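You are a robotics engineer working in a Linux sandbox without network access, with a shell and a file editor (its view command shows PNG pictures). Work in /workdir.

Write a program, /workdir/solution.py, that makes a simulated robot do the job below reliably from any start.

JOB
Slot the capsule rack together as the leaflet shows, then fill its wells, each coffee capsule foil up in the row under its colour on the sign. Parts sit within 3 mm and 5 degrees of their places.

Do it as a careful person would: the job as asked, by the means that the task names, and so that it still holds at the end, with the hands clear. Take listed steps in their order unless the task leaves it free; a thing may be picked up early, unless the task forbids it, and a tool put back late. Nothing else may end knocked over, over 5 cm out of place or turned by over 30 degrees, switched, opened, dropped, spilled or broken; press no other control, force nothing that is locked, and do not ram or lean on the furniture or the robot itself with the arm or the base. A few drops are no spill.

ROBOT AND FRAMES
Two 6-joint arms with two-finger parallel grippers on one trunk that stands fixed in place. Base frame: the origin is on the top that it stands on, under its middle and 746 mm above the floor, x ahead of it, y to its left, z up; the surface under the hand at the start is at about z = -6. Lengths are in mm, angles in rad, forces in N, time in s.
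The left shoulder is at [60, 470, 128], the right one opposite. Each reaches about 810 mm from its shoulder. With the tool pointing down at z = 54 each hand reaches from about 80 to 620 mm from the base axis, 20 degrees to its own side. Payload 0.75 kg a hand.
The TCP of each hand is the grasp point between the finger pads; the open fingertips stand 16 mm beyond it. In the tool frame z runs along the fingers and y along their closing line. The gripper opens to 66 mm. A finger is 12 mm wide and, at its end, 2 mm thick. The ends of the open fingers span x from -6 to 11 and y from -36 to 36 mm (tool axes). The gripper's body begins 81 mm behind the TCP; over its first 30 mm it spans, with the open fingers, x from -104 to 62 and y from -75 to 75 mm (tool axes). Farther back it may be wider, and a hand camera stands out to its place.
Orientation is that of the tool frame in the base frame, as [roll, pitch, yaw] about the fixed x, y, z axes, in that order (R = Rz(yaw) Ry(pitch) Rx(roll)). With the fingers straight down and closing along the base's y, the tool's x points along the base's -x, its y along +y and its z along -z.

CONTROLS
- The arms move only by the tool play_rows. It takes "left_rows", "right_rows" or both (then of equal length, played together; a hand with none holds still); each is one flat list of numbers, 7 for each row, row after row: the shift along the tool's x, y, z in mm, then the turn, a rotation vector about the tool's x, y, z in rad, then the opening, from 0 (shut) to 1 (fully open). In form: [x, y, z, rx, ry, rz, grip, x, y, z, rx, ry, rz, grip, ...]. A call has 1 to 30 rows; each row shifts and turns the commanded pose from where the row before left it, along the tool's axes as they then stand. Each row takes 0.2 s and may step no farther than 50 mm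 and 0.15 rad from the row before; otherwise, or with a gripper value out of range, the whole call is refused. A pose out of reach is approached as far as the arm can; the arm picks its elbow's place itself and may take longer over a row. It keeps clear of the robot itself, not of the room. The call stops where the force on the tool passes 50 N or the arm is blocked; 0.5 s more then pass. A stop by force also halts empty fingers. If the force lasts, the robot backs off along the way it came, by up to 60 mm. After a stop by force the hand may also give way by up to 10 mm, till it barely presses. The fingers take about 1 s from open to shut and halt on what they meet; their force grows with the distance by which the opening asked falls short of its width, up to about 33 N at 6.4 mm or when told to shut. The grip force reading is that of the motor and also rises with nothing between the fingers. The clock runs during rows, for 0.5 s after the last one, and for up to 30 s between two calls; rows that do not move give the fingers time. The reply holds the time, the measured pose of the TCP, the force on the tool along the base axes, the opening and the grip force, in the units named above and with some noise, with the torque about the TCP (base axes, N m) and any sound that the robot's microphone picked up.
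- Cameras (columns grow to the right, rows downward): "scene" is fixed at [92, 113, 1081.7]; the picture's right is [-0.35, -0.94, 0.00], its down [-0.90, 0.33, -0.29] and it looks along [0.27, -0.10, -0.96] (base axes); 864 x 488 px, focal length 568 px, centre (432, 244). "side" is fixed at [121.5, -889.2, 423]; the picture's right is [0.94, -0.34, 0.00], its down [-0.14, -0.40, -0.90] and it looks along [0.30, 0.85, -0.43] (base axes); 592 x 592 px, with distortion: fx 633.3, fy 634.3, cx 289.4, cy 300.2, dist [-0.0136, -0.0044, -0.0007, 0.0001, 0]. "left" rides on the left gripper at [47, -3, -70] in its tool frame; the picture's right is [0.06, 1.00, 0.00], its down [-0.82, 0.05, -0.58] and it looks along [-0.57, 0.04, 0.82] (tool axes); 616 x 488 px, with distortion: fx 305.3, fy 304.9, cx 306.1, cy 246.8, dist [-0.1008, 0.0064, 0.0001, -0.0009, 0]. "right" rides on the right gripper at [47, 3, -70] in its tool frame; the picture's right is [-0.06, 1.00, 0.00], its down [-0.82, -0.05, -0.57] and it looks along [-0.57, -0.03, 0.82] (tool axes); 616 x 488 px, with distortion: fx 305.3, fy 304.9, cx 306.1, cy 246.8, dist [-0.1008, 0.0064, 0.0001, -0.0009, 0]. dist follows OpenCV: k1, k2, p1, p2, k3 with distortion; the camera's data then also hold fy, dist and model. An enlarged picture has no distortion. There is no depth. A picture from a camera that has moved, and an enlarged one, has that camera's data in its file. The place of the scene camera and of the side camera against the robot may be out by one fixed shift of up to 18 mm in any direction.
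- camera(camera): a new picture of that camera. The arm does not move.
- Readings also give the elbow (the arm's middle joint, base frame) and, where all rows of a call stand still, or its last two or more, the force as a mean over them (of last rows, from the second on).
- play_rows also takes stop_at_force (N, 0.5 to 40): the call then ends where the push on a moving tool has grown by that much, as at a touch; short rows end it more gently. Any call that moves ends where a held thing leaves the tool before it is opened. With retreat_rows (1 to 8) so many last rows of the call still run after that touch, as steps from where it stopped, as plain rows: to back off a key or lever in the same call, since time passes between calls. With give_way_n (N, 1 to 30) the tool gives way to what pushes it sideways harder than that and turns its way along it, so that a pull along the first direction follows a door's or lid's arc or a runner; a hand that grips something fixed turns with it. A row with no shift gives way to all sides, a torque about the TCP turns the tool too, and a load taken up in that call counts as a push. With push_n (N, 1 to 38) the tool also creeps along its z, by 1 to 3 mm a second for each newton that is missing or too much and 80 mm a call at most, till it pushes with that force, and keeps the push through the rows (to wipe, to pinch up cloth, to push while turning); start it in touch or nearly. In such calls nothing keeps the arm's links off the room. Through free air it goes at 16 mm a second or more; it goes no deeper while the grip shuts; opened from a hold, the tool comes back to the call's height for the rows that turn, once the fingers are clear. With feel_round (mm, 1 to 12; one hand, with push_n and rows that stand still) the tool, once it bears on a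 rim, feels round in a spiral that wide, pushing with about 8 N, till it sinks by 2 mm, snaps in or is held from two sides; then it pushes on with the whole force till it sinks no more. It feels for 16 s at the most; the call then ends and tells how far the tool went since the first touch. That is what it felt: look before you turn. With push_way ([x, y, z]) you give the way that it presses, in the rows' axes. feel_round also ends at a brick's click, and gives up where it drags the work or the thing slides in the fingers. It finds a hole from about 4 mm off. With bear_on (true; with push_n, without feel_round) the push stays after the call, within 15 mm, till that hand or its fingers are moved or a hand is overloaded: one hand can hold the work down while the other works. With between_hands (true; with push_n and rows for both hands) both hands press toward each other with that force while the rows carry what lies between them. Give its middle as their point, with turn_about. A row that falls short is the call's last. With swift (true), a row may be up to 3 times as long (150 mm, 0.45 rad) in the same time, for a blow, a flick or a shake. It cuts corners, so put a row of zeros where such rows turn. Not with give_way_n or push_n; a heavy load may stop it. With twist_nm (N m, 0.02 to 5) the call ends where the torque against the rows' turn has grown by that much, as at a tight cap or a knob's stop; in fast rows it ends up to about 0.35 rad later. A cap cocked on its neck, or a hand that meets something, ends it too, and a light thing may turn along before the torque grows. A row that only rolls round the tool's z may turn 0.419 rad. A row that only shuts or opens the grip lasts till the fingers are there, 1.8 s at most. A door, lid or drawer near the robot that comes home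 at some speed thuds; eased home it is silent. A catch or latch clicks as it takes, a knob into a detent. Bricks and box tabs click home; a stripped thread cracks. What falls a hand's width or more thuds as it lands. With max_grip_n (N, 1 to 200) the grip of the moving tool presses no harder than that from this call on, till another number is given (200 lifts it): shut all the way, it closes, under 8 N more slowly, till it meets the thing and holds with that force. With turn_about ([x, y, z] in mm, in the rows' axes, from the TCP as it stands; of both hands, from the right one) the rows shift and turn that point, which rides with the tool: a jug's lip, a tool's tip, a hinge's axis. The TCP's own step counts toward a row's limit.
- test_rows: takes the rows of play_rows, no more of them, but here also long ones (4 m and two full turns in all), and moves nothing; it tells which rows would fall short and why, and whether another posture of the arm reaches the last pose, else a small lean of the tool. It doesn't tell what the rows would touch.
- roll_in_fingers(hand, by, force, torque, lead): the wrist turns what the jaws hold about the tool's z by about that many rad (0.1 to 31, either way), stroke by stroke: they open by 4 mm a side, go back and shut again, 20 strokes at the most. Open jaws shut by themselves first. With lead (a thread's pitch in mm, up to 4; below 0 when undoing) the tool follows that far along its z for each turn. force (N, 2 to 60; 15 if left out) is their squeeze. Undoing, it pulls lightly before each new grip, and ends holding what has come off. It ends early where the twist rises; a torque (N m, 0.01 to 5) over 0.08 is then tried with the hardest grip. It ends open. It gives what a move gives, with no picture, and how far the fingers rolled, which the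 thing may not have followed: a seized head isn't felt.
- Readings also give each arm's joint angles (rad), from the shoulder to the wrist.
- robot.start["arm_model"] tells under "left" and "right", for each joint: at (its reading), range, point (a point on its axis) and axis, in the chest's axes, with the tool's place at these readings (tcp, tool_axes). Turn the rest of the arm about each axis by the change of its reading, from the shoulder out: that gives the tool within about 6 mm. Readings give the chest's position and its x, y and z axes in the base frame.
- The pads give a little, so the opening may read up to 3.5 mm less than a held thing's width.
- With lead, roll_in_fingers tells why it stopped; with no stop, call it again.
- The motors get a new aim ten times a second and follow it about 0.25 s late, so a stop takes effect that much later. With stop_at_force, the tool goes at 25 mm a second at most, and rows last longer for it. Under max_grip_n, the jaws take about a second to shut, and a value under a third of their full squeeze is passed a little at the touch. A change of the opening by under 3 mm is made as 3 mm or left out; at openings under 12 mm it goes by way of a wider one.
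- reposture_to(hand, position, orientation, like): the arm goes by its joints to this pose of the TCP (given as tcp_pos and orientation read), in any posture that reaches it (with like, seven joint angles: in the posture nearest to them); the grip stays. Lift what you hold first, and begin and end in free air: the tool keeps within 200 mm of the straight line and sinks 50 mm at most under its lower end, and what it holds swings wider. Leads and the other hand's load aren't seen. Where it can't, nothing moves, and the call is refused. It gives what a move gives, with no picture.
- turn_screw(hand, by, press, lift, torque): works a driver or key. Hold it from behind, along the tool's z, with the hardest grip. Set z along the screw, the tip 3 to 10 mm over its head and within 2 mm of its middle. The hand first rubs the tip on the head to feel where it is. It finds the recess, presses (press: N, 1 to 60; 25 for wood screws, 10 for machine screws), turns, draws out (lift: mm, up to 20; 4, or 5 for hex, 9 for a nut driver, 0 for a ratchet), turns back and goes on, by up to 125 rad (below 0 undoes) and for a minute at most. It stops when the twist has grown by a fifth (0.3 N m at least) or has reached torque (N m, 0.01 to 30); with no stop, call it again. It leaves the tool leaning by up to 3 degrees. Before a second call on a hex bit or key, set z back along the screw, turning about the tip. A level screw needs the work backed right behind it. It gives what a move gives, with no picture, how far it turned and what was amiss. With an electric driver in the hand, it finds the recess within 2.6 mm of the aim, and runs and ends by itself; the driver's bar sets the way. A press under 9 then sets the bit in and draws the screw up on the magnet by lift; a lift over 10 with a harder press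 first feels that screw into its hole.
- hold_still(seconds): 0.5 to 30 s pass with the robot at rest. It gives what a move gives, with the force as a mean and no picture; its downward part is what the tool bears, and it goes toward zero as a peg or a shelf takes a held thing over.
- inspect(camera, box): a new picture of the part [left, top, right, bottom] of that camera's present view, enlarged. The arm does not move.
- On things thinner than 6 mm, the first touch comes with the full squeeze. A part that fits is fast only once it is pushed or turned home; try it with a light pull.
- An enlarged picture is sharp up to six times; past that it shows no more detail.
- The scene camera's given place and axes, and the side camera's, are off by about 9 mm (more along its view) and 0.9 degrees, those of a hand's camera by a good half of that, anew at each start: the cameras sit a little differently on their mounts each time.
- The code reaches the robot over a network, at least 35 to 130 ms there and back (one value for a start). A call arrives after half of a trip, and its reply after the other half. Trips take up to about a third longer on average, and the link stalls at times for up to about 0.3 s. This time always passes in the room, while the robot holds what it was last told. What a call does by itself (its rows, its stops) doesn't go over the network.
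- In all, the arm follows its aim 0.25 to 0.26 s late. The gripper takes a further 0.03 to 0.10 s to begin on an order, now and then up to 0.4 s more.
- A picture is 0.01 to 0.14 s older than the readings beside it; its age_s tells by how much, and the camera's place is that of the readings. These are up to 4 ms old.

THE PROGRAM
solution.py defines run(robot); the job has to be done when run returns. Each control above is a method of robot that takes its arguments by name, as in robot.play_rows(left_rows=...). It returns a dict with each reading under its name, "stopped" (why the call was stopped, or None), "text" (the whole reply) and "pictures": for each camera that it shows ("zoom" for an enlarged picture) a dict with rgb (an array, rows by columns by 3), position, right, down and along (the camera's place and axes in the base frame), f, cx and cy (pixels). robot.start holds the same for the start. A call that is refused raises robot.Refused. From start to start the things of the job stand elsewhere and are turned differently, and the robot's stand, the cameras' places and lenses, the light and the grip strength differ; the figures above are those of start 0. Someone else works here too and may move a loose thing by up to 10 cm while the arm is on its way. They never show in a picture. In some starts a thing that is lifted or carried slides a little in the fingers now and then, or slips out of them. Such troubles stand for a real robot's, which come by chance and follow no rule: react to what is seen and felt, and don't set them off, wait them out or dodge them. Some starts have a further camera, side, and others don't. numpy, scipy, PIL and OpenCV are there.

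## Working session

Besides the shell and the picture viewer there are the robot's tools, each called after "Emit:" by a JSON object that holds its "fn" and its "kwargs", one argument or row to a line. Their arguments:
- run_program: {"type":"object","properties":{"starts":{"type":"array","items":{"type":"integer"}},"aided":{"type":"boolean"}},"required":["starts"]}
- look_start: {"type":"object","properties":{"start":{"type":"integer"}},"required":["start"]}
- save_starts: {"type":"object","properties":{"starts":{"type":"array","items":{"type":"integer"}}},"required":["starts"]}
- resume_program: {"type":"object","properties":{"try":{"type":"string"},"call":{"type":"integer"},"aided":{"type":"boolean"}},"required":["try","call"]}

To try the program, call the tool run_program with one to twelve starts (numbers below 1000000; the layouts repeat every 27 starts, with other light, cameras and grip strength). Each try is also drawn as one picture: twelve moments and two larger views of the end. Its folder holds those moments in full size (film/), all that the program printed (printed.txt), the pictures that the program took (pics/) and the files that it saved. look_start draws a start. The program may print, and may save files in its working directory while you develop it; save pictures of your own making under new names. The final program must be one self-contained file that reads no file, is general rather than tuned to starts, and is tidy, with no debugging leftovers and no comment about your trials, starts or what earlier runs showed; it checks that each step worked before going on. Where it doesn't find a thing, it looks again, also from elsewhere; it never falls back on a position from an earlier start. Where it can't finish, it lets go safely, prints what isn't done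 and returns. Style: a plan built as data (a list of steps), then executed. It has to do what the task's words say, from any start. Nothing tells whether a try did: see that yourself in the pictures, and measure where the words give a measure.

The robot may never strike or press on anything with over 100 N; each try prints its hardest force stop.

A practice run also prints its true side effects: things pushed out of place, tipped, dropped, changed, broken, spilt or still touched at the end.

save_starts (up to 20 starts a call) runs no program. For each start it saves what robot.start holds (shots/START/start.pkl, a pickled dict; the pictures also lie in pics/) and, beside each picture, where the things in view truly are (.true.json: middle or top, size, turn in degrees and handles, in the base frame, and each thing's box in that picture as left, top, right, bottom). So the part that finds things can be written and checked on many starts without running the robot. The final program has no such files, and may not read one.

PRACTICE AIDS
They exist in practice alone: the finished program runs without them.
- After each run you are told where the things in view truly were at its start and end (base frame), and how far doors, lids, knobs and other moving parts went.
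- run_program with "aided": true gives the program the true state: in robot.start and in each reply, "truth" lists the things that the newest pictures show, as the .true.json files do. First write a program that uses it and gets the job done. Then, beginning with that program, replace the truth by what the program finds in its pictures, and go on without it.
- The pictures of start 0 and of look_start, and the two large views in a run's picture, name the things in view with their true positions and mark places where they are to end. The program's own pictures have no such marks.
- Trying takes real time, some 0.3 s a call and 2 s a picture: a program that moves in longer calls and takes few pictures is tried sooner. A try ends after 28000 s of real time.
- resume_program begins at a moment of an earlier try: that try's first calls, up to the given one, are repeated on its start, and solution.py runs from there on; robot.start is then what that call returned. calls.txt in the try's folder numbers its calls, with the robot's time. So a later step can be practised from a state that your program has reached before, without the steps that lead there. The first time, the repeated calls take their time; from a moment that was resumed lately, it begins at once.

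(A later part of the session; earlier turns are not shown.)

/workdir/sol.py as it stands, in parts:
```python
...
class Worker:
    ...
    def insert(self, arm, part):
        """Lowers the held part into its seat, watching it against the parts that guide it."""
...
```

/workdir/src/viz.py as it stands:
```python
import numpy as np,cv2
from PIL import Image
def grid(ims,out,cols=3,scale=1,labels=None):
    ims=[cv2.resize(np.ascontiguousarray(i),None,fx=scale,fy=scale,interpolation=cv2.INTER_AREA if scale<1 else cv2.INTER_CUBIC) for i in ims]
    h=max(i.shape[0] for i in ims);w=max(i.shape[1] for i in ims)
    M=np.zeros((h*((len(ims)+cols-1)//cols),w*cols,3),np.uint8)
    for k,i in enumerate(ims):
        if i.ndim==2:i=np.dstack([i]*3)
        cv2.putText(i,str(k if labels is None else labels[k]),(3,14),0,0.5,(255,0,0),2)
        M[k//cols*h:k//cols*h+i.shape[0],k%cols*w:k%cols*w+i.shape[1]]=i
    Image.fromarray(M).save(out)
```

```bash
cd /workdir && for r in 4 6 11 13 16 19; do echo "== $r"; cat runs/015_start$r/printed.txt | cut -c1-200; grep -c . runs/015_start$r/log.txt; grep -n "AGAIN\|MOVED\|UNSEAT" runs/015_start$r/log.txt | cut -d: -f2 | sed 's/  */ /g' | tr '\n' ';' | cut -c1-1800; echo; done; ls runs/015_start4; cat src/dbg.py
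```

```text
== 4
capsule 2 of the top shelf: the orange capsule 2 isn't where it was
capsule 1 of the second shelf: the purple capsule 3 hasn't stayed in its seat
capsule 1 of the second shelf: the purple capsule 3 hasn't stayed in its seat
capsule 3 of the second shelf: the teal capsule 3 hasn't stayed in its seat
capsule 3 of the second shelf: the teal capsule 3 hasn't stayed in its seat
capsule 3 of the second shelf: no way was found to bring the teal capsule 3 to its place
capsule 3 of the second shelf: the right arm was stopped: stopped (right hand): the held thing left the tool; the commanded pose is now the measured one
capsule 3 of the second shelf: the right arm did not get where it was sent
the right arm did not get where it was sent
Not done: capsule 3 of the second shelf, capsule 1 of the third shelf, capsule 2 of the third shelf, capsule 3 of the third shelf, capsule 1 of the bottom shelf, capsule 2 of the bottom shelf, capsule
1280
 182.2 AGAIN; 197.8 AGAIN; 210.9 AGAIN; 242.6 MOVED side 2 4; 283.0 AGAIN; 331.0 MOVED rail 19; 334.0 MOVED rail 1; 385.9 MOVED sign 3; 546.9 MOVED left hand 0; 550.8 MOVED left hand 0; 651.6 MOVED purple capsule 4 2; 651.6 MOVED purple capsule 4 47; 755.1 MOVED teal capsule 4 1; 755.1 AGAIN; 962.9 MOVED teal capsule 3 2; 992.6 MOVED right hand 2;1008.7 MOVED right hand 3;1029.9 UNSEAT capsule 1 of the second shelf False [ 0.4 -0. -1. -88. -22.8 -815.1];1096.7 MOVED left hand 2;1100.5 MOVED shelf 1 1;1143.9 MOVED teal capsule 2 0;1153.5 MOVED teal capsule 2 14;1153.5 AGAIN;1167.6 AGAIN;1181.3 MOVED shelf 1 3;1181.3 AGAIN;1183.8 MOVED shelf 1 1;1195.6 AGAIN;1198.2 MOVED shelf 1 1;

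== 6
rail: the rail doesn't go in
rail: the rail has left the fingers
rail: no way was found to bring the rail to its place
rail: the rail isn't where it was
rail: the fingers missed the rail
Not done: rail, sign, top shelf, second shelf, third shelf, bottom shelf, reading the sign, capsule 1 of the top shelf, capsule 2 of the top shelf, capsule 3 of the top shelf, capsule 1 of the second 
560
 288.1 MOVED side 1 0; 288.1 MOVED right hand 11; 288.1 MOVED rail 1; 288.1 AGAIN; 292.6 MOVED side 1 7; 292.6 MOVED rail 5; 292.6 MOVED right hand 0; 292.6 MOVED rail 67; 300.4 MOVED rail 1; 300.4 MOVED rail 3; 300.4 AGAIN; 304.1 MOVED side 2 10; 304.1 MOVED rail 0; 304.1 MOVED rail 11; 312.0 MOVED rail 1; 312.0 MOVED side 2 34; 312.0 MOVED rail 0; 312.0 AGAIN; 316.2 MOVED side 2 41; 316.2 MOVED rail 1; 330.1 MOVED side 2 35; 330.1 AGAIN; 333.3 MOVED rail 0; 334.4 MOVED side 1 8; 334.4 MOVED side 2 4; 334.4 MOVED rail 0; 334.4 MOVED side 2 12; 342.5 MOVED side 1 14; 342.5 AGAIN; 345.9 MOVED rail 1; 347.0 MOVED side 1 10; 347.0 MOVED side 2 1; 347.0 MOVED rail 2; 354.1 MOVED side 1 11; 354.1 MOVED side 2 37; 354.1 AGAIN; 357.4 MOVED rail 1; 374.6 MOVED side 1 5; 374.6 MOVED side 2 37; 374.6 UNSEAT right side False [ 1.9 -0.2 4.1 -1.6 -43.2 -2. ]; 412.8 AGAIN; 426.7 AGAIN; 477.4 MOVED sign 0; 504.0 MOVED rail 20; 655.3 MOVED rail 0;

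== 11
capsule 3 of the top shelf: the teal capsule 2 hasn't stayed in its seat
capsule 2 of the second shelf: the orange capsule 2 hasn't stayed in its seat
capsule 2 of the top shelf: the left arm was stopped: stopped (left hand): the force on the tool passed its limit at 51 N (the readings are from after the stop); the commanded pose is now the measured
capsule 2 of the top shelf: the left arm did not get where it was sent
capsule 2 of the top shelf: the left arm did not get where it was sent
capsule 2 of the top shelf: the left arm did not get where it was sent
capsule 2 of the top shelf: the left arm did not get where it was sent
the left arm did not get where it was sent
Not done: capsule 2 of the top shelf, capsule 1 of the second shelf, capsule 2 of the second shelf, capsule 3 of the second shelf, capsule 1 of the third shelf, capsule 2 of the third shelf, capsule 3
1192
 158.6 MOVED side 1 0; 158.6 MOVED left hand 33; 170.3 MOVED left hand 17; 170.3 MOVED left hand 26; 170.3 AGAIN; 173.1 MOVED left hand 2; 173.1 MOVED left hand 11; 177.6 MOVED left hand 3; 228.9 MOVED left hand 0; 233.3 MOVED left hand 5; 233.3 AGAIN; 245.9 MOVED left hand 1; 245.9 MOVED side 2 0; 245.9 MOVED side 2 35; 245.9 AGAIN; 249.3 MOVED left hand 2; 255.2 AGAIN; 258.3 MOVED left hand 0; 258.3 MOVED side 2 3; 265.4 MOVED side 2 11; 265.4 AGAIN; 273.6 MOVED side 2 0; 278.8 MOVED left hand 9; 293.7 MOVED rail 0; 344.7 MOVED sign 2; 354.9 MOVED sign 0; 354.9 MOVED left hand 8; 357.5 MOVED sign 1; 364.4 MOVED sign 1; 364.4 AGAIN; 466.3 MOVED shelf 2 3; 478.5 MOVED left hand 1; 558.3 MOVED shelf 1 16; 619.4 MOVED shelf 1 0; 623.8 MOVED shelf 1 4; 706.4 MOVED purple capsule 3 1; 706.4 AGAIN; 712.4 MOVED purple capsule 3 1; 712.4 AGAIN; 810.8 MOVED orange capsule 3 27; 884.0 MOVED purple capsule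 4 3; 923.6 MOVED purple capsule 4 29; 927.4 MOVED purple capsule 4 1; 927.4 MOVED purple capsule 4 10; 931.0 MOVED left hand 1; 935.2 MOVED shelf 2 5; 960.9 MOVED orange capsule 2 0; 971.3 MOVED orange capsule 2 16; 980.0 MOVED foot 27; 980.0 MOVED orange capsule 3 14; 980.0 UNSEAT capsule 2 of the top shelf False [ 0.3 4.1 -1.4 12.9 13.1 -2441.8]; 980.0 UNSEAT capsule 1 of the second shelf False [ -0.1 0.2 -2.8 -76.6 -105.7 2610.6]; 999.5 MOVED foot 6;1004.0 MOVED left hand 3;1009.6 MOVED orange capsule 2 3;1009.6 AGAIN;1022.8 AGAIN;1036.3 AGAIN;1038.8 MOVED shelf 3 2;

== 13
capsule 3 of the third shelf: the teal capsule 3 hasn't stayed in its seat
rail: no way was found to bring the rail to its place
rail: no way was found to bring the rail to its place
rail: no way was found to bring the rail to its place
rail: no way was found to bring the rail to its place
rail: no way was found to bring the rail to its place
Not done: rail, capsule 3 of the third shelf, capsule 1 of the bottom shelf, capsule 2 of the bottom shelf, capsule 3 of the bottom shelf, last look
1047
 372.2 MOVED sign 25; 392.3 MOVED sign 1; 487.0 MOVED right hand 1; 538.4 MOVED foot 0; 538.4 MOVED side 2 0; 542.9 MOVED foot 1; 557.1 MOVED left hand 0; 562.2 MOVED left hand 1; 628.6 MOVED foot 0; 628.6 MOVED right hand 0; 628.6 MOVED right hand 21; 670.7 MOVED purple capsule 4 0; 675.1 MOVED foot 1; 740.8 MOVED teal capsule 4 2; 772.4 MOVED purple capsule 3 2; 784.9 MOVED shelf 1 27; 869.7 MOVED foot 2; 873.7 MOVED foot 3; 949.8 MOVED teal capsule 3 1; 949.8 MOVED teal capsule 3 1; 949.8 AGAIN; 956.4 MOVED shelf 3 1; 960.2 MOVED right hand 5; 971.7 MOVED rail 2; 971.7 MOVED shelf 3 1; 971.7 MOVED teal capsule 3 30; 971.7 UNSEAT rail False [ 0. 1.4 2.4 -6.5 -2.4 -4.6];

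== 16
capsule 1 of the second shelf: the purple capsule 3 hasn't stayed in its seat
capsule 1 of the top shelf: the left arm was stopped: stopped (left hand): the force on the tool passed its limit at 52 N (the readings are from after the stop); the commanded pose is now the measured
capsule 1 of the top shelf: the left arm did not get where it was sent
capsule 1 of the top shelf: the left arm did not get where it was sent
capsule 1 of the top shelf: no way was found to bring the purple capsule 3 to its place
capsule 1 of the top shelf: no way was found to bring the purple capsule 3 to its place
there is no place to put the purple capsule 3 down
Not done: capsule 1 of the top shelf, capsule 1 of the second shelf, capsule 2 of the second shelf, capsule 3 of the second shelf, capsule 1 of the third shelf, capsule 2 of the third shelf, capsule 3
838
 145.7 MOVED side 1 0; 170.8 MOVED side 1 10; 204.9 MOVED left hand 1; 228.8 MOVED side 2 2; 228.8 MOVED side 2 14; 231.9 MOVED side 2 5; 231.9 MOVED left hand 31; 245.2 MOVED left hand 4; 250.8 MOVED left hand 7; 304.6 MOVED right hand 2; 402.8 MOVED shelf 2 3; 402.8 MOVED shelf 2 33; 499.1 MOVED left hand 1; 726.8 MOVED purple capsule 3 0; 731.4 MOVED purple capsule 3 28; 731.4 MOVED purple capsule 3 5; 742.4 MOVED foot 35; 742.4 MOVED purple capsule 4 18; 742.4 MOVED foot 25; 742.4 UNSEAT capsule 1 of the top shelf False [ 2.5 1.5 -2. -113.1 123.6 1763.1]; 767.5 MOVED purple capsule 3 2; 780.0 MOVED purple capsule 3 4; 780.0 AGAIN; 794.6 AGAIN; 797.1 MOVED shelf 2 4; 822.3 MOVED shelf 2 23;

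== 19
reading the sign: the sign couldn't be read
reading the sign: the sign couldn't be read
reading the sign: the sign couldn't be read
reading the sign: the sign couldn't be read
reading the sign: the sign couldn't be read
Not done: reading the sign, capsule 1 of the top shelf, capsule 2 of the top shelf, capsule 3 of the top shelf, capsule 1 of the second shelf, capsule 2 of the second shelf, capsule 3 of the second sh
683
 160.5 MOVED side 1 0; 178.8 MOVED left hand 1; 269.9 MOVED sign 2; 298.7 AGAIN; 309.2 MOVED side 1 34; 309.2 AGAIN; 312.7 MOVED side 1 30;

calls.txt
film
film.png
layout.pkl
log.txt
o
pics
printed.txt
s
solution.py
trace.pkl
import sys;sys.path[:0]=['/workdir','/workdir/src']
import os;os.environ['OPENBLAS_NUM_THREADS']='1'
import pickle,time
from sol import *
from viz import grid
np.set_printoptions(precision=2,suppress=True,linewidth=170)
U=np.array([1,1,1,1e3,1e3,1e3])
def campose(p):
    T=shift(*p['position']);u,_,v=np.linalg.svd(np.column_stack([p['right'],p['down'],p['along']]));T[:3,:3]=u@v;return T
def paint(img,pic,shape,T,solids=(),col=(0,255,0),k=1):
    P,_,_=pic.visible(shape,T,solids,3/k)
    for u in (pic.pixels(apply(T,P))*k).astype(int): img[u[1],u[0]]=col
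    return img
def data(s,r='007'): return pickle.load(open(f'/workdir/runs/{r}_start{s}/data.pkl','rb'))
def shapefit(model,g,views,sigs=(4,3,2,1.5,1,1,.7,.7),prior=3.0):
    """views: dict(pic,T,cov,solids)"""
    g=np.array(g,float);g0=g.copy()
    for sig in sigs:
        sh=model(g);ds=[model(g+0.01*e) for e in np.eye(len(g))]
        H=np.eye(len(g))/prior**2;b=(g0-g)/prior**2
        for v in views:
            pic=v['pic'];v.setdefault('T0',v['T']);so=v.get('solids',())
            f=pic.refine(sh,v['T'],v['T0'],v['cov'],so);v['T']=f.T;v['score']=f.score
            if not f.count: continue
            eye=inv(f.T)[:3,3];E=sh.edges_from(eye);dE=np.array([(d.edges_from(eye)-E)/.01 for d in ds])
            P,A,e=pic.visible(sh,f.T,so,5);t=(norm(P-E[e,0],axis=1)/norm(E[e,1]-E[e,0],axis=1))[:,None]
            u,n,J=pic.linearise(f.T,P,A);J=np.einsum('ni,nij->nj',n,J);r,q=pic.nearest_edges(u,n,sig)
            Jg=np.einsum('nj,gnj->ng',J[:,:3],dE[:,e,0]*(1-t)+dE[:,e,1]*t)
            w=q/edge_variance(u,n,e,norm(J[:,:3],axis=1))/(1+(r/sig)**2)**2
            Ai=np.linalg.inv((J.T*w)@J+np.linalg.inv(v['cov']));C=(Jg.T*w)@J
            H+=(Jg.T*w)@Jg-C@Ai@C.T;b+=(Jg.T*w)@r-C@Ai@((J.T*w)@r-np.linalg.inv(v['cov'])@log6(inv(v['T0'])@f.T))
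        g=g+np.linalg.solve(H,b)
    return g,np.sqrt(np.diag(np.linalg.inv(H))),np.array([v['score'] for v in views])
def truths(S):
    TR={}
    for t in S['truth']: TR.setdefault(t['name'],[]).append(shift(*t['centre'])@turn(Z,np.radians(t['yaw'])))
    return TR
def own(h,w=66): return [(inv(HAND_CAMERA[h]),fingers(w)[0]),(inv(HAND_CAMERA[h]),fingers(max(w-10,0))[0])]
import json,glob
def loadpic(run,n):
    """n-th picture (as numbered in log.txt) of a run"""
    f=sorted(glob.glob(f'/workdir/runs/{run}/pics/*_zoom.png'),key=lambda f:int(os.path.basename(f).split('_')[0]))[n-1]
    d=json.load(open(f[:-4]+'.json'));d['rgb']=cv2.imread(f)[...,::-1].copy();return d
def sheet(run,ns,cols=3,w=432,out='/tmp/a.png'):
    ims=[]
    for n in ns:
        r,k=(run,n) if isinstance(n,int) else n
        im=cv2.imread(f'/workdir/runs/{r}/o/{k:03d}.jpg');im=cv2.resize(im,(w,int(w*im.shape[0]/im.shape[1])),interpolation=cv2.INTER_AREA)
        c=np.zeros((int(w*.8),w,3),np.uint8);c[:im.shape[0]]=im[:c.shape[0]];cv2.putText(c,str(k) if r==run else f'{r[9:]}:{k}',(3,16),0,.6,(0,255,255),2);ims.append(c)
    while len(ims)%cols: ims.append(ims[0]*0)
    cv2.imwrite(out,np.vstack([np.hstack(ims[i:i+cols]) for i in range(0,len(ims),cols)]))
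def loadtrace(run):
    f=open(f'/workdir/runs/{run}/trace.pkl','rb');L=[]
    while True:
        try:L.append(pickle.load(f))
        except EOFError:return L
def forces(run,lo=0,hi=1e9,thr=22):
    for t,h,tg,b,q,lead,ways,free,n,load,w,F in loadtrace(run):
        if lo<=t<=hi and (norm(F)>thr or (free and abs(q-tg).max()>.03)):print('%.1f'%t,h,'free' if free else 'contact','err',((q-tg)*1e3).round(),'F',F,'tcp',forward(h,q)[:3,3].round())
```

```bash
cd /workdir && ./lg 015_start16 700 745 all
```

```text
 706.8 present {'purple c 1': [79], 'purple c 2': [90, 89], 'orange c 4': [78], 'teal c 1': [96, 86], 'teal c 2': [], 'teal c 3': [97, 77]}
 706.8 #238 right purple c 3 0.63/145 [2.2 -0.3 0.5 -11.2 2.5 -1.3] 4
 708.7 #239 right purple c 3 0.60/147 [0.3 0. -0. 0.4 0.2 -0.6] 1
 708.7 steer 0 [-1. 0.3 -0.6 3.9 0. -0.2]
 711.0 steer 1 [-0.1 0.5 -1. -1.6 8.3 -0.6]
 711.0 grip 0 -> 41.9 7.9 None
 715.1 #240 right purple c 3 0.70/134 [-0.3 0.4 0.4 1.9 3.1 -1.7] 0
 715.1 in hand [0.8 0.1 2.3 -0.8 -13. -6.9] 41.9
 715.1 INSERT right purple c 3
 720.1 #241 right purple c 3 0.65/135 [-0.2 0.1 -0.1 2.8 5.6 -4.] 0
 720.1 in hand [0.7 0.1 2.3 -2.9 -19.3 -9.9] 41.9
 720.1 #242 scene foot 0.69/251 [-0. -0. 0. 0.1 0. 0.2] 0
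 720.1 #242 scene shelf 4 0.66/196 [0.5 0.5 0. -0.7 0. 0.4] 5
 720.1 #242 scene purple c 3 0.76/15 [-1.1 0.4 -0.1 0.3 -0.2 -1.] 3
 720.1 #243 right shelf 4 0.73/280 [-0.3 -0.7 -0.4 -0.6 0.4 -1.6] 3
 720.1 #243 right purple c 3 0.73/69 [0.1 0. -0. -2.7 0.5 2.2] 1
 720.1 off [-2.4 0.1 69.3 -1.1 5.9 -2.6]
 723.9 #244 scene foot 0.64/251 [-0.1 -0. -0. -0.4 0.1 -0.7] 0
 723.9 #244 scene shelf 4 0.67/177 [0.2 0.2 0. -0.3 -0.2 -0.5] 1
 723.9 #245 right shelf 4 0.74/265 [-0. 0.1 0.2 0.1 -0.8 -0.6] 0
 723.9 #245 right purple c 3 0.79/70 [0. -0. 0.1 -7.9 -0.7 -1.3] 1
 723.9 off [1.6 -0.1 17.1 -8.4 -3.7 -1.6]
 725.1 steer 1 [0. 0.2 1.1 1.6 -13.2 9.6]
 725.9 dip [0.1 -0.1 6.8 -0.2 13.8 -9.6]
 726.8 down [0.7 -0.1 -0.1 2. 1.4 0.2]
 726.8 #246 right purple c 3 0.71/89 [0.3 -0.2 -0.2 3.9 -7.1 8.6] 0
 726.8 in hand [0.7 0.2 2.2 0.9 -10.6 -1.7] 41.9
 726.8 #247 scene foot 0.64/250 [-0.1 -0. -0. -0.4 0.1 -0.7] 0
 726.8 #247 scene shelf 4 0.67/177 [0.3 0.5 0. -1.2 -0.5 -0.9] 3
 726.8 #248 right shelf 4 0.59/232 [-0.2 0.2 0.1 0.6 0.5 -3.2] 1
 726.8 MOVED purple c 3 0
 726.8 #248 right purple c 3 0.71/47 [-0.2 -0.5 0.1 22.6 -5.7 33.4] 0
 726.8 off [0.7 -0.5 -0. 25.5 -17.2 45.9]
 726.8 grip 52 -> 51.9 0.1 None
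 731.4 #249 scene foot 0.64/248 [-0.1 -0.1 -0. -0.6 0.1 -1.2] 0
 731.4 #249 scene shelf 4 0.66/191 [0.1 0.3 0.1 -0.5 0.1 -1.7] 1
 731.4 MOVED purple c 3 28
 731.4 #249 scene purple c 3 0.80/36 [1.6 -0.7 -1.4 -185.7 -18.7 85.5] 3
 731.4 #250 right shelf 4 0.63/319 [-0.2 -0. 0.1 1.4 0.7 -0.4] 0
 731.4 MOVED purple c 3 5
 731.4 #250 right purple c 3 0.88/60 [1.4 -1.1 -1.6 152.6 31.8 28.] 2
 731.4 off [3.7 -2.7 -2.8 -10.7 3.4 157.3]
 731.4 TROUBLE the purple c 3 hasn't stayed in its seat
 731.4 ===== 15_1r c 1 of the second shelf cpu 42 calls 546
 742.4 present {'foot': [94], 'purple c 1': [83], 'purple c 2': [91], 'orange c 1': [81], 'orange c 3': [90], 'orange c 4': [92], 'teal c 1': [95], 't
 742.4 #252 scene foot 0.69/252 [-0.2 -0.1 -0. -0.4 -0.1 -1.8] 0
 742.4 #254 scene sign 0.86/313 [0. 0.5 -0. -2.4 -1.1 -0.6] 2
 742.4 #255 scene side 1 0.74/64 [-0.1 -0.2 -0.1 -0.2 -0.8 0.7] 0
 742.4 #256 scene side 2 0.80/64 [0.5 -0.2 0. -0. 0.7 1.9] 2
 742.4 #257 scene shelf 1 0.79/351 [0.1 -0.2 0. 1.7 -0.6 4.4] 2
 742.4 #258 scene shelf 2 0.69/272 [0.1 -0. 0.2 0.4 -0.5 -0.2] 0
 742.4 #259 scene shelf 3 0.72/351 [0.2 0. -0.1 -0.5 -0.2 0.2] 0
 742.4 #260 scene shelf 4 0.77/321 [0.1 0.1 -0. -2. -0.2 -2.7] 1
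 742.4 MOVED foot 35
 742.4 #261 scene purple c 3 0.88/67 [-2.1 3.5 0.2 6.6 -4.5 13.] 1
 742.4 MOVED purple c 4 18
 742.4 #262 scene purple c 4 0.78/67 [1.3 -3.8 -2.4 33.4 111.1 -80.4] 4
 742.4 MOVED foot 25
 742.4 #263 scene orange c 2 0.85/70 [1.7 -3.9 0.1 1.2 -10.7 -2.8] 1
 742.4 #264 scene teal c 4 0.69/70 [-0.1 0.9 -0. 20.2 24.4 -13.6] 5
 742.4 UNSEAT c 1 of the top shelf False [2.5 1.5 -2. -113.1 123.6 1763.1]
 742.4 ===== 12_0 c 1 of the top shelf cpu 43 calls 564
 742.4 PICK left purple c 3 [-2.4 0.6 20.5 0. -0. 2879.8] at [289. 123.3 101.7]
```

View /workdir/runs/015_start13/film.png

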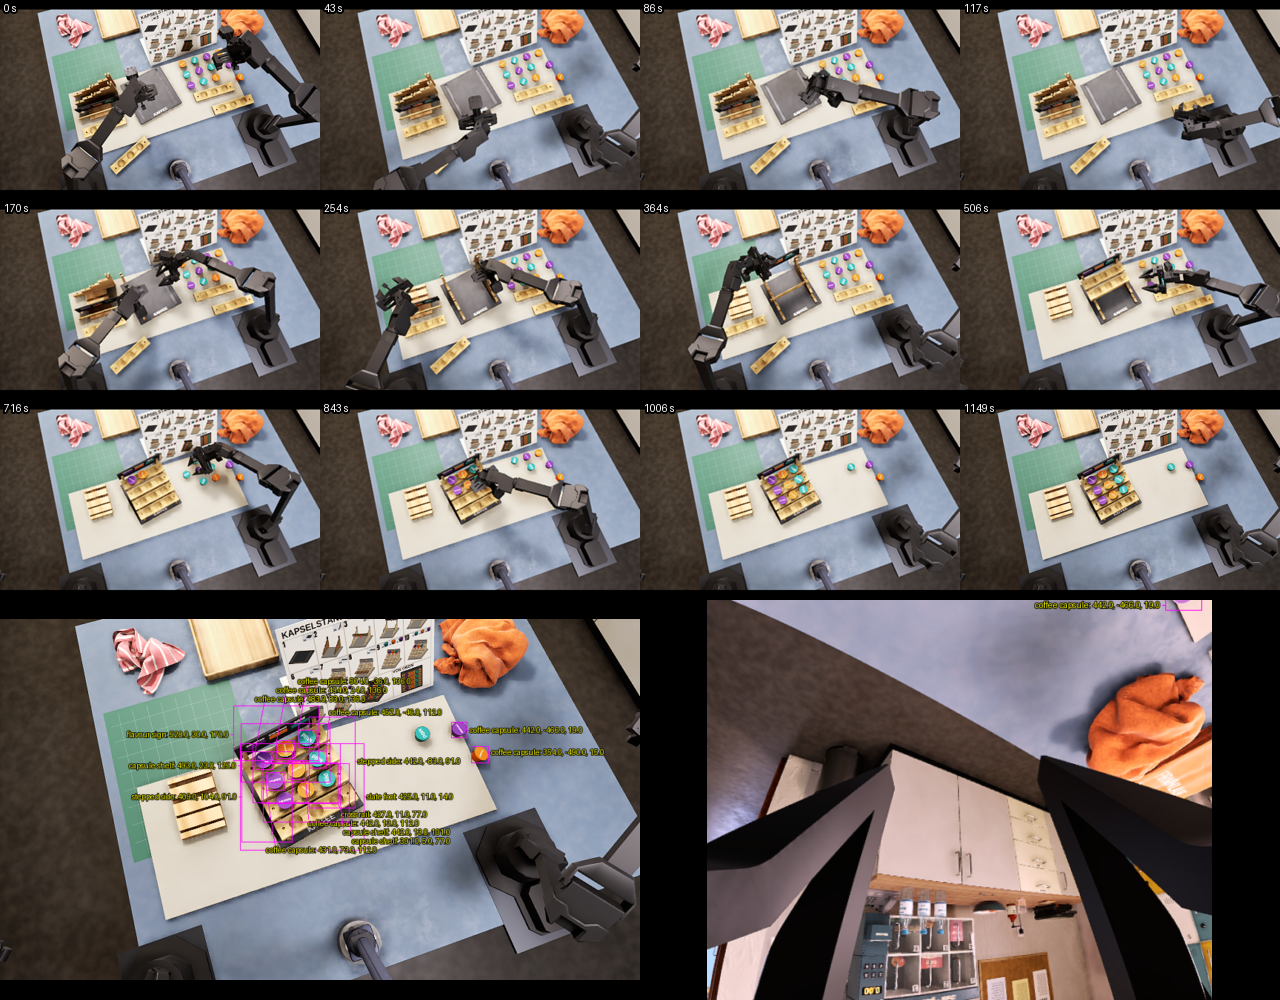

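```bash
cd /workdir && ./sh 015_start16 248 249 250 261 262 263
```

```text
(no output)
```

View /tmp/a.png

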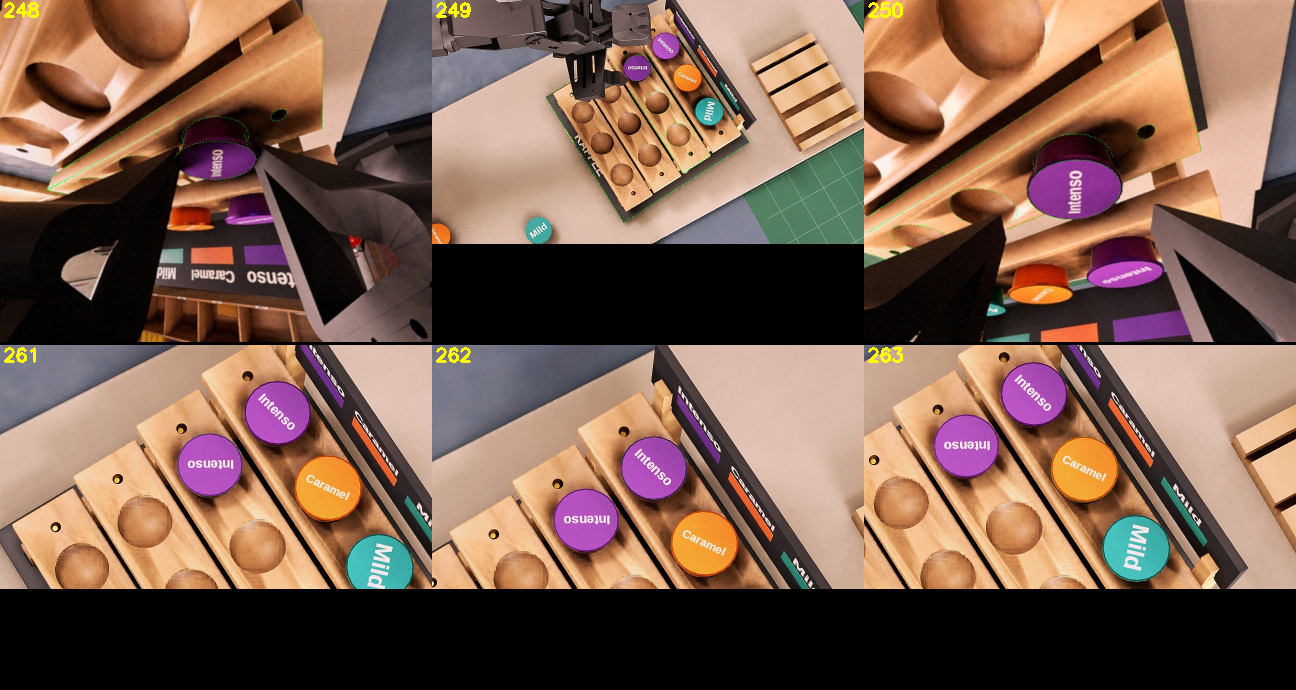

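```bash
cd /workdir && python - <<'E'
import sys;sys.path.insert(0,'src')
from dbg import *
a=cv2.imread('runs/015_start16/o/250.jpg')[120:360,150:480];b=cv2.imread('runs/015_start16/o/248.jpg')[80:320,150:480]
a=cv2.resize(a,None,fx=2,fy=2,interpolation=cv2.INTER_CUBIC);b=cv2.resize(b,None,fx=2,fy=2,interpolation=cv2.INTER_CUBIC)
c=cv2.imread('runs/015_start16/o/263.jpg');c=cv2.resize(c,(1320,int(1320*488/864)),interpolation=cv2.INTER_CUBIC)
cv2.imwrite('/tmp/a.png',np.vstack([np.hstack([b,a]),c]))
E
tail -5 runs/015_start16/calls.txt; ls runs/015_start16/film; ./lg 015_start16 600 700 all | grep -A22 INSERT | grep -v "scene foot" | head -90
```

```text
675 832.3 s inspect
676 832.4 s inspect
677 832.6 s inspect
678 835.7 s hold_still
679 836.8 s hold_still
00_0s.png
01_28s.png
02_68s.png
03_102s.png
04_152s.png
05_191s.png
06_273s.png
07_345s.png
08_476s.png
09_595s.png
10_780s.png
11_837s.png
 630.7 INSERT right orange c 2
 637.8 #211 right orange c 2 0.73/153 [-0.5 0.1 0.1 0.1 0.4 -8.] 1
 637.8 in hand [-0.8 -0.1 0.6 -16.2 8.3 -5.3] 42.0
 637.8 #212 scene shelf 2 0.72/114 [0.2 0.2 0. -0.8 -0.3 -1.4] 1
 637.8 #212 scene orange c 2 0.77/14 [0. 1.1 0.1 -0.1 -0.5 -0.2] 2
 637.8 #213 right shelf 2 0.67/297 [-0.7 0.7 -0.5 3.8 4.2 -1.8] 6
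 637.8 #213 right orange c 2 0.62/72 [-0.2 0. 0.1 -0.3 -3.2 0.7] 1
 637.8 off [-2.8 -1. 50.2 -4.7 10.2 -9.2]
 641.0 #214 scene shelf 2 0.73/129 [0.2 0.1 0. -0.6 -0.3 -1.4] 1
 641.0 #214 scene orange c 2 0.83/15 [-0.3 0.1 -0.1 -0.1 -1.9 -1.6] 0
 641.0 #215 right shelf 2 0.66/392 [-0.4 0.2 -0.3 1.1 0.1 -0.6] 2
 641.0 #215 right orange c 2 0.66/71 [0.1 -0.3 0.1 2.7 -0.6 2.9] 1
 641.0 off [0.4 0.3 15.2 -4.3 -2.2 8.]
 641.0 steer 0 [-0.4 -0.3 1.7 -2.5 -3.6 -8.]
 642.2 dip [0.2 0.1 5.7 5.6 6.1 9.]
 643.9 down [0.6 0.6 0. -4.4 -6.1 0.1]
 643.9 #216 right orange c 2 0.71/100 [0.1 -0. 0.1 -2.3 6.2 -3.9] 0
 643.9 in hand [-0.6 -0.2 0.7 -18.8 7.4 -5.8] 42.0
 643.9 #217 scene shelf 2 0.72/145 [0.1 0.4 0.1 -0.7 -1. 0.2] 2
 643.9 #218 right shelf 2 0.60/376 [-0.2 0.3 0.1 0.6 -0.2 1.6] 1
--
 678.3 INSERT left teal c 4
 685.1 #226 left teal c 4 0.74/126 [-0. 0. 0. 1.9 -4.5 -7.] 0
 685.1 in hand [-1.4 0.3 -0.9 12.2 23. -4.8] 42.0
 685.1 #227 scene shelf 2 0.73/134 [-0. 0.1 -0. -0.2 -1. 0.5] 0
 685.1 #228 left shelf 2 0.63/236 [0.7 0. -0.2 -0.4 0.8 -0.1] 1
 685.1 #228 left teal c 4 0.72/58 [0.2 -0.3 -0.2 4.7 0.4 0.] 3
 685.1 off [0.1 0.5 72.1 11.6 -2.6 -12.1]
 689.1 #229 scene shelf 2 0.72/98 [0.1 -0. 0. 0.3 -0.1 -0.2] 0
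 689.1 #230 left shelf 2 0.51/252 [0.1 0.1 -0. -1.5 0.5 0.3] 0
 689.1 #230 left teal c 4 0.82/59 [-0. -0. -0.2 16.9 11.4 -0.6] 4
 689.1 off [-0.6 0. 15.4 16.8 8.9 -0.8]
 689.1 steer 0 [0.6 0.1 1.9 -9.7 3.1 0.6]
 690.4 dip [-0.3 0.3 6.8 7.6 -9.4 0.2]
 691.2 down [-0. -0.2 -0.8 2.6 0.9 1.8]
 691.2 #231 left teal c 4 0.89/89 [0.1 -0.5 -0.3 -3.4 -1.5 -4.5] 1
 691.2 in hand [-0.4 0.1 -1.7 6. 4.2 -10.4] 42.0
 691.2 #232 scene shelf 2 0.72/92 [0.2 -0. 0. 0.4 0.2 -0.2] 0
 691.2 #233 left shelf 2 0.51/253 [0.2 -0.2 -0.1 -1.9 1.8 -0.5] 1
 691.2 #233 left teal c 4 0.81/44 [0.1 -0.1 -0.2 1.9 2.6 -0.9] 1
 691.2 off [0.1 -0.8 -0.6 -0.7 3.8 -4.7]
```

View /tmp/a.png

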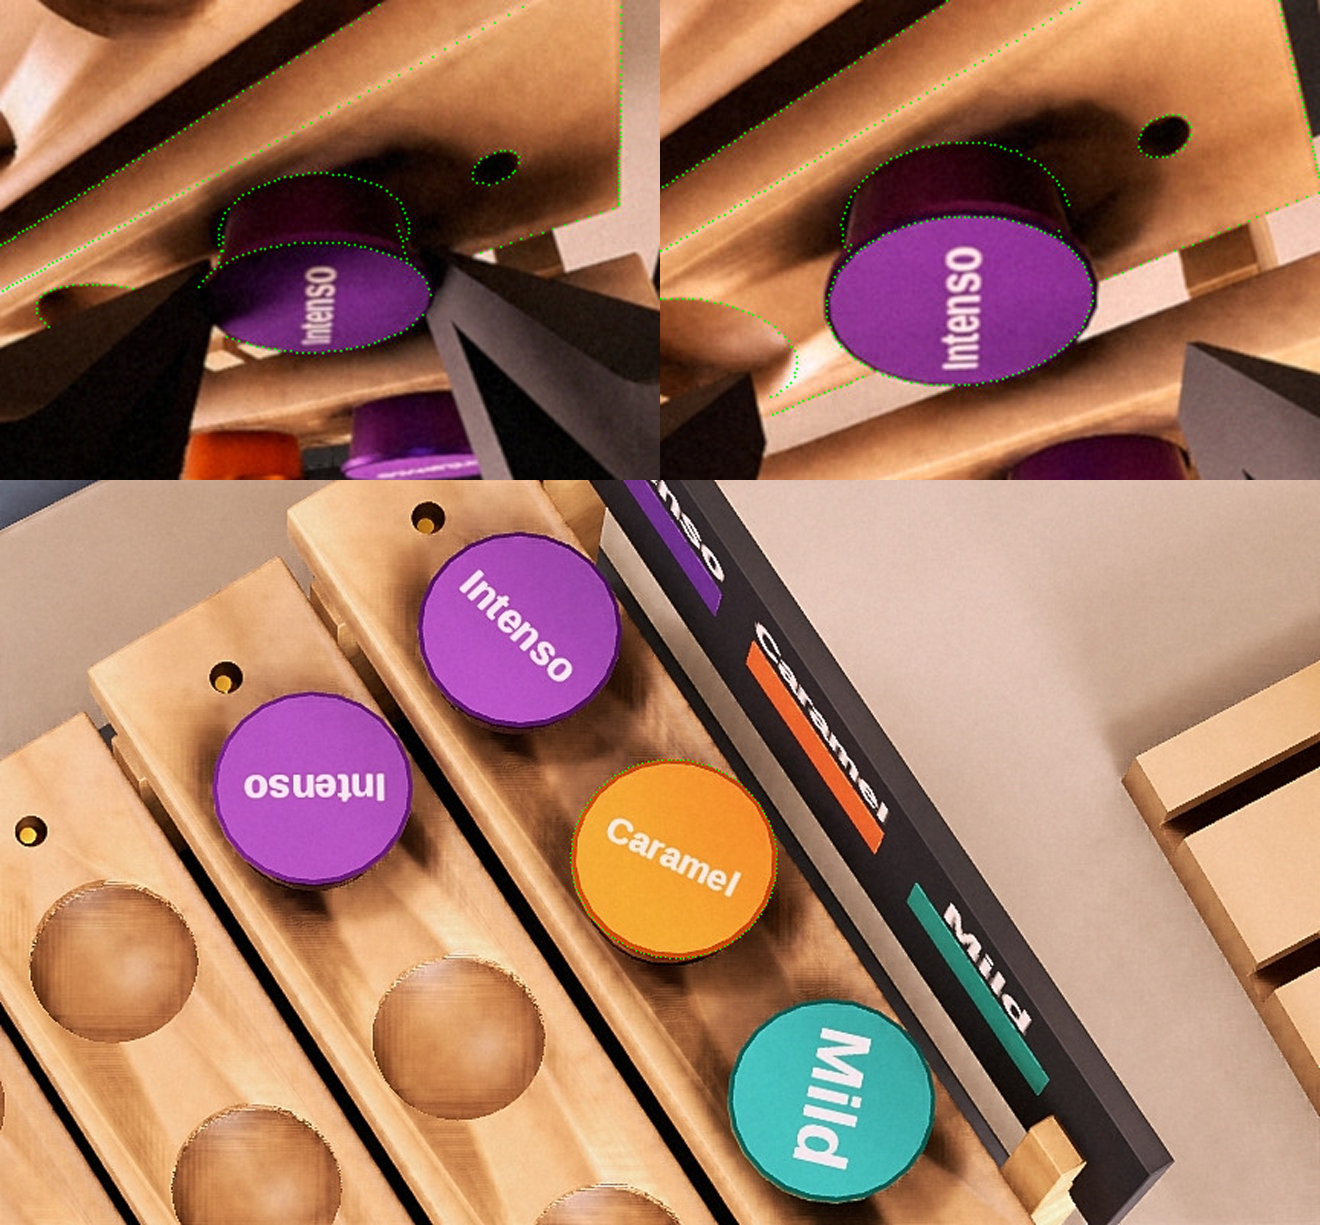

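```bash
cd /workdir; ./lg 015_start6 205 302 all | grep -v "scene foot" | cut -c1-110 | tail -120
```

```text
 229.5 #77 left foot 0.97/80 [0.1 -0.1 -0.4 -1.3 -0.3 -0.5] 1
 229.5 #77 left side 2 0.71/201 [0. 0. 0. -0.2 -0.1 0.3] 0
 229.5 #78 right foot 0.90/207 [-0.3 -0.3 -0.4 -0.5 -0.5 1.8] 1
 229.5 #78 right side 2 0.65/136 [-0.1 0.2 -0.1 -0.1 -0.7 -0.6] 0
 229.5 off [2.6 -1.5 29.6 -5.7 -9.9 7.1]
 231.7 #79 scene side 2 0.75/70 [0. 0. -0. -3.5 -1.6 -0.3] 1
 231.7 #80 left foot 0.99/78 [0. -0.2 -0.2 -0.3 0.3 -0.4] 1
 231.7 #80 left side 2 0.71/201 [0.1 -0.1 0.1 0.4 1.6 -0.] 0
 231.7 #81 right foot 0.82/209 [-0.1 0.2 0.2 0.1 -0.2 0.6] 1
 231.7 #81 right side 2 0.65/161 [0.2 0. 0.4 1.1 -0.9 -0.] 2
 231.7 off [0.9 0.1 19.1 -4.3 -4. 1.1]
 233.5 steer 2 [-0.3 -0.1 -1.2 -7.8 -4.2 -2.2]
 234.2 dip [0.4 0.3 10.2 7.4 3.8 2.]
 235.9 down [0.7 -0.3 0.3 -3.6 -6.8 -3.6]
 235.9 #82 left side 2 0.64/199 [0.4 -0.1 0.5 2.8 7.7 3.4] 1
 235.9 in hand [-0.9 -0.1 0.7 -12.1 0.9 6.2] 11.6
 235.9 #83 scene side 2 0.74/68 [-0.3 -0.1 -0.1 -0.2 -0.7 -0.2] 1
 235.9 #84 left foot 0.98/61 [0.1 -0.2 -0.3 -0.4 0.7 -0.9] 1
 235.9 #84 left side 2 0.63/199 [0.1 0. 0.1 0.2 0.1 0.4] 0
 235.9 #85 right foot 0.83/175 [0.1 0.2 -0. 0.6 0.2 -0.4] 0
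 235.9 #85 right side 2 0.69/124 [0. -0.1 0.1 0.8 -0.8 0.8] 0
 235.9 off [0.4 -0.3 0.8 -0.4 -0.2 0.9]
 235.9 grip 22 -> 21.4 0.2 None
 241.1 #86 scene side 2 0.76/67 [-0.1 0.1 -0.1 -5.8 -3.5 -0.1] 0
 241.1 #87 left foot 0.94/110 [0.2 0. -0. 0.1 -0.1 0.4] 0
 241.1 #87 left side 2 0.84/140 [0.1 0.1 -0.1 1. 2. -2.3] 0
 241.1 #88 right foot 0.89/142 [0.1 0.1 0.1 0.2 -0. -0.5] 0
 241.1 #88 right side 2 0.76/137 [-0.1 -0.1 0.3 3.3 -0.5 1.5] 1
 241.1 off [0.5 -0.4 0.8 -3.9 -2.7 -0.1]
 241.1 ===== 5_0 rail cpu 24 calls 159
 241.1 PICK left rail [5.4 0. 18.3 0. 174.5 0.] at [399.4 390.5 24.1]
 255.2 present {'shelf 2': [67], 'shelf 4': [57, 72]}
 255.2 #91 left rail 0.84/162 [-0.7 -0.1 0. -0.5 0.4 -1.9] 0
 256.5 #92 left rail 0.80/167 [-0. -0. 0.3 -1.3 -1.3 -1.] 1
 256.5 steer 0 [-0.2 0.7 -0.1 -1.7 -8.1 0.3]
 258.8 steer 1 [-0.5 0.1 -0.1 -6.8 -1.3 0.3]
 258.8 grip 0 -> 5.0 33.3 None
 262.5 #93 left rail 0.73/198 [-0.1 -0.4 0.1 0.6 0.2 1.8] 0
 262.5 in hand [-0.2 -0. 0.2 8.9 -0.9 1.6] 5.0
 262.5 INSERT left rail
 278.6 #94 left rail 0.74/288 [-0.1 0.6 -0.1 24.7 -0.9 5.9] 2
 278.6 in hand [-0.2 -0.1 0.1 32.9 0.2 11.6] 5.0
 278.6 #95 scene side 1 0.82/60 [0. 0.3 0. -1.7 0.9 0.8] 1
 278.6 #95 scene side 2 0.75/179 [0.4 -0.2 0. 1.9 -0.8 1.9] 3
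 278.6 #95 scene rail 0.80/87 [0.8 -0.9 -0.3 -8. -4.1 1.8] 3
 278.6 #96 left foot 0.86/123 [-0.3 0.6 0.1 2.2 0.1 1.5] 2
 278.6 #96 left side 2 0.75/101 [0.4 -0. -0.1 0.4 1.8 -0.5] 1
 278.6 #96 left rail 0.67/195 [0. -0.2 0.2 0.7 2.9 -4.1] 2
 278.6 #97 right foot 0.84/157 [-0.2 -0. 0. -0. 0.4 0.5] 0
 278.6 #97 right side 1 0.81/82 [-0.1 0. -0.1 1.6 -0.7 2.4] 1
 278.6 #97 right side 2 0.66/174 [0.1 -0.1 0.1 0.6 1.4 0.5] 0
 278.6 #97 right rail 0.79/170 [-0.1 -0.5 -0.9 -1.8 -10.1 -0.6] 3
 278.6 off [0.6 -0.9 71.3 12.9 0.7 4.9]
 281.5 #98 scene side 1 0.74/81 [-0.1 -0.1 -0. 0.9 -0.3 -0.9] 0
 281.5 #98 scene side 2 0.74/175 [0.2 -0.1 -0.1 1.3 -0.3 1.4] 1
 281.5 #98 scene rail 0.77/82 [-0.1 -0.2 0.1 -1.4 1.9 2.2] 1
 281.5 #99 left foot 0.87/138 [0.1 0.2 -0.1 0.9 -0.4 -0.5] 0
 281.5 #99 left side 2 0.75/69 [0. -0. -0. 0. 0.2 0.1] 0
 281.5 #99 left rail 0.66/194 [0. -0.4 0.1 0.9 -2.2 -1.7] 2
 281.5 #100 right foot 0.88/167 [0. 0. 0. 0.2 0. -0.1] 0
 281.5 #100 right side 1 0.77/67 [-0. -0. 0.1 0.8 -0.6 0.1] 0
 281.5 #100 right side 2 0.68/192 [0.2 0. 0.1 0.1 1. -0.] 0
 281.5 #100 right rail 0.82/159 [0.1 -0.1 0.1 -3.3 0.8 1.6] 1
 281.5 off [-0.5 0.3 38.6 -5.7 7.1 0.2]
 284.1 steer 3 [0.2 0.1 -0. -1.4 4.2 -3.]
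 284.9 dip [-0.4 -0. 29.1 2.7 -6.1 4.]
 288.1 down [-0.6 -0.5 1.1 -3.3 3.3 2.7]
 288.1 #101 left rail 0.71/195 [-0. -0.2 0.1 1.4 -0.6 -0.7] 0
 288.1 in hand [0.6 0.4 0.3 22.7 -1.7 9.7] 5.0
 288.1 #102 scene side 1 0.77/92 [-0.4 -0. -0. -0.4 -0.2 -0.3] 1
 288.1 #102 scene side 2 0.77/178 [0.5 -0.3 -0. 2.6 -1.2 2.1] 3
 288.1 #102 scene rail 0.76/71 [0. -0. -0.1 -1.3 -1. 0.4] 0
 288.1 #103 left foot 0.84/147 [-0.1 -0.1 -0.1 -0.9 0.6 0.5] 0
 288.1 MOVED side 1 0
 288.1 #103 left side 1 0.74/22 [0.5 -5.5 -4.3 47.5 -6.9 2.7] 9
 288.1 #103 left rail 0.71/195 [-0. -0. 0. 0.5 0.2 0.6] 0
 288.1 #104 right foot 0.84/180 [-0.1 -0. -0.1 -0.4 0. -0.2] 0
 288.1 MOVED right hand 11
 288.1 #104 right side 1 0.77/62 [-0.7 5.4 4.1 -19.6 3. 4.3] 12
 288.1 #104 right side 2 0.63/296 [-1.7 -3.1 2.4 -3.7 1.5 -3.] 9
 288.1 MOVED rail 1
 288.1 #104 right rail 0.86/140 [0.2 -0.6 -5.6 -30.3 18.1 -14.4] 3
 288.1 off [0.5 -1.1 -4.2 -31.9 19.2 -11.3]
 288.1 AGAIN
 291.6 #105 left rail 0.64/168 [0.8 0.3 0.3 -2.1 -65.6 5.7] 6
 291.6 in hand [1.3 -0.1 -4.9 -8.6 47.4 -4.3] 5.0
 292.6 MOVED side 1 7
 292.6 #106 scene side 1 0.86/65 [0.9 2.6 1.1 -24.6 25.5 -2.4] 3
 292.6 #106 scene side 2 0.76/140 [0.2 0.2 -0.1 -2.3 -1.9 1.4] 2
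 292.6 #106 scene rail 0.77/90 [-1.3 -0.7 1.7 14.5 29.4 8.4] 16
 292.6 #107 left foot 0.87/131 [0.2 0.5 0.2 0.8 -1.3 2.6] 2
 292.6 #107 left side 2 0.74/116 [0.3 0.2 -0.2 -0. 1. -0.2] 1
 292.6 MOVED rail 5
 292.6 #107 left rail 0.67/273 [-1.5 -0.4 0.5 -55.7 55.9 4.6] 2
 292.6 MOVED right hand 0
 292.6 #108 right foot 0.81/198 [0.8 -0.5 -5.7 -5. -13.7 -0.5] 13
 292.6 #108 right side 1 0.73/64 [0.2 -1. 5.1 11.5 -19.1 2.] 14
 292.6 #108 right side 2 0.67/201 [0. 0.4 0.2 -1.1 -0.1 -0.1] 1
 292.6 MOVED rail 67
 292.6 #108 right rail 0.87/153 [-0.7 0.9 2.4 37.6 -58.9 15.8] 2
 292.6 off [-4.7 0.6 44.3 -3.1 39.4 26.4]
 296.5 steer 4 [0.2 0. 0.1 -4.5 -4.3 0.4]
 297.3 dip [-0.7 1. 28.5 11.4 2.7 -0.8]
 300.4 down [-2.9 0. 8.9 -2.9 12.8 3.8]
 300.4 MOVED rail 1
 300.4 #109 left rail 0.71/250 [0.3 -0.1 0.1 67.5 -101.5 -5.4] 2
 300.4 in hand [-3.3 0.5 0.3 50.1 112.2 29.4] 5.0
 300.4 #110 scene side 1 0.69/82 [-0.2 -1.5 0.1 13.2 -0.5 -4.4] 22
 300.4 #110 scene side 2 0.79/144 [-0.1 1.4 -0.2 -7.2 -2.7 3.2] 18
 300.4 MOVED rail 3
 300.4 #110 scene rail 0.83/77 [2.5 0. 0.1 -40.3 -16.8 8.] 1
 300.4 #111 left foot 0.80/157 [0.2 -0. 0.1 -0. -0.1 0.7] 0
 300.4 #111 left side 2 0.92/34 [-0.2 0.2 0.2 0.3 1.6 0.2] 1
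 300.4 #111 left rail 0.67/172 [-0. -0.6 -1.4 0.8 17.1 -7.2] 2
 300.4 #112 right foot 0.95/89 [-0.1 0.1 0. 0.7 -0.6 0.6] 0
 300.4 #112 right side 1 0.75/54 [0.2 -0.3 -0.2 3.6 -1.6 2.6] 2
 300.4 #112 right side 2 0.67/195 [-0.1 0.3 -0.3 0.1 1.6 -0.6] 2
 300.4 #112 right rail 0.81/147 [0.5 0.4 1.3 -3.8 10.3 0.1] 3
 300.4 off [1.5 0.1 9.1 21. -76.5 0.7]
 300.4 AGAIN
```

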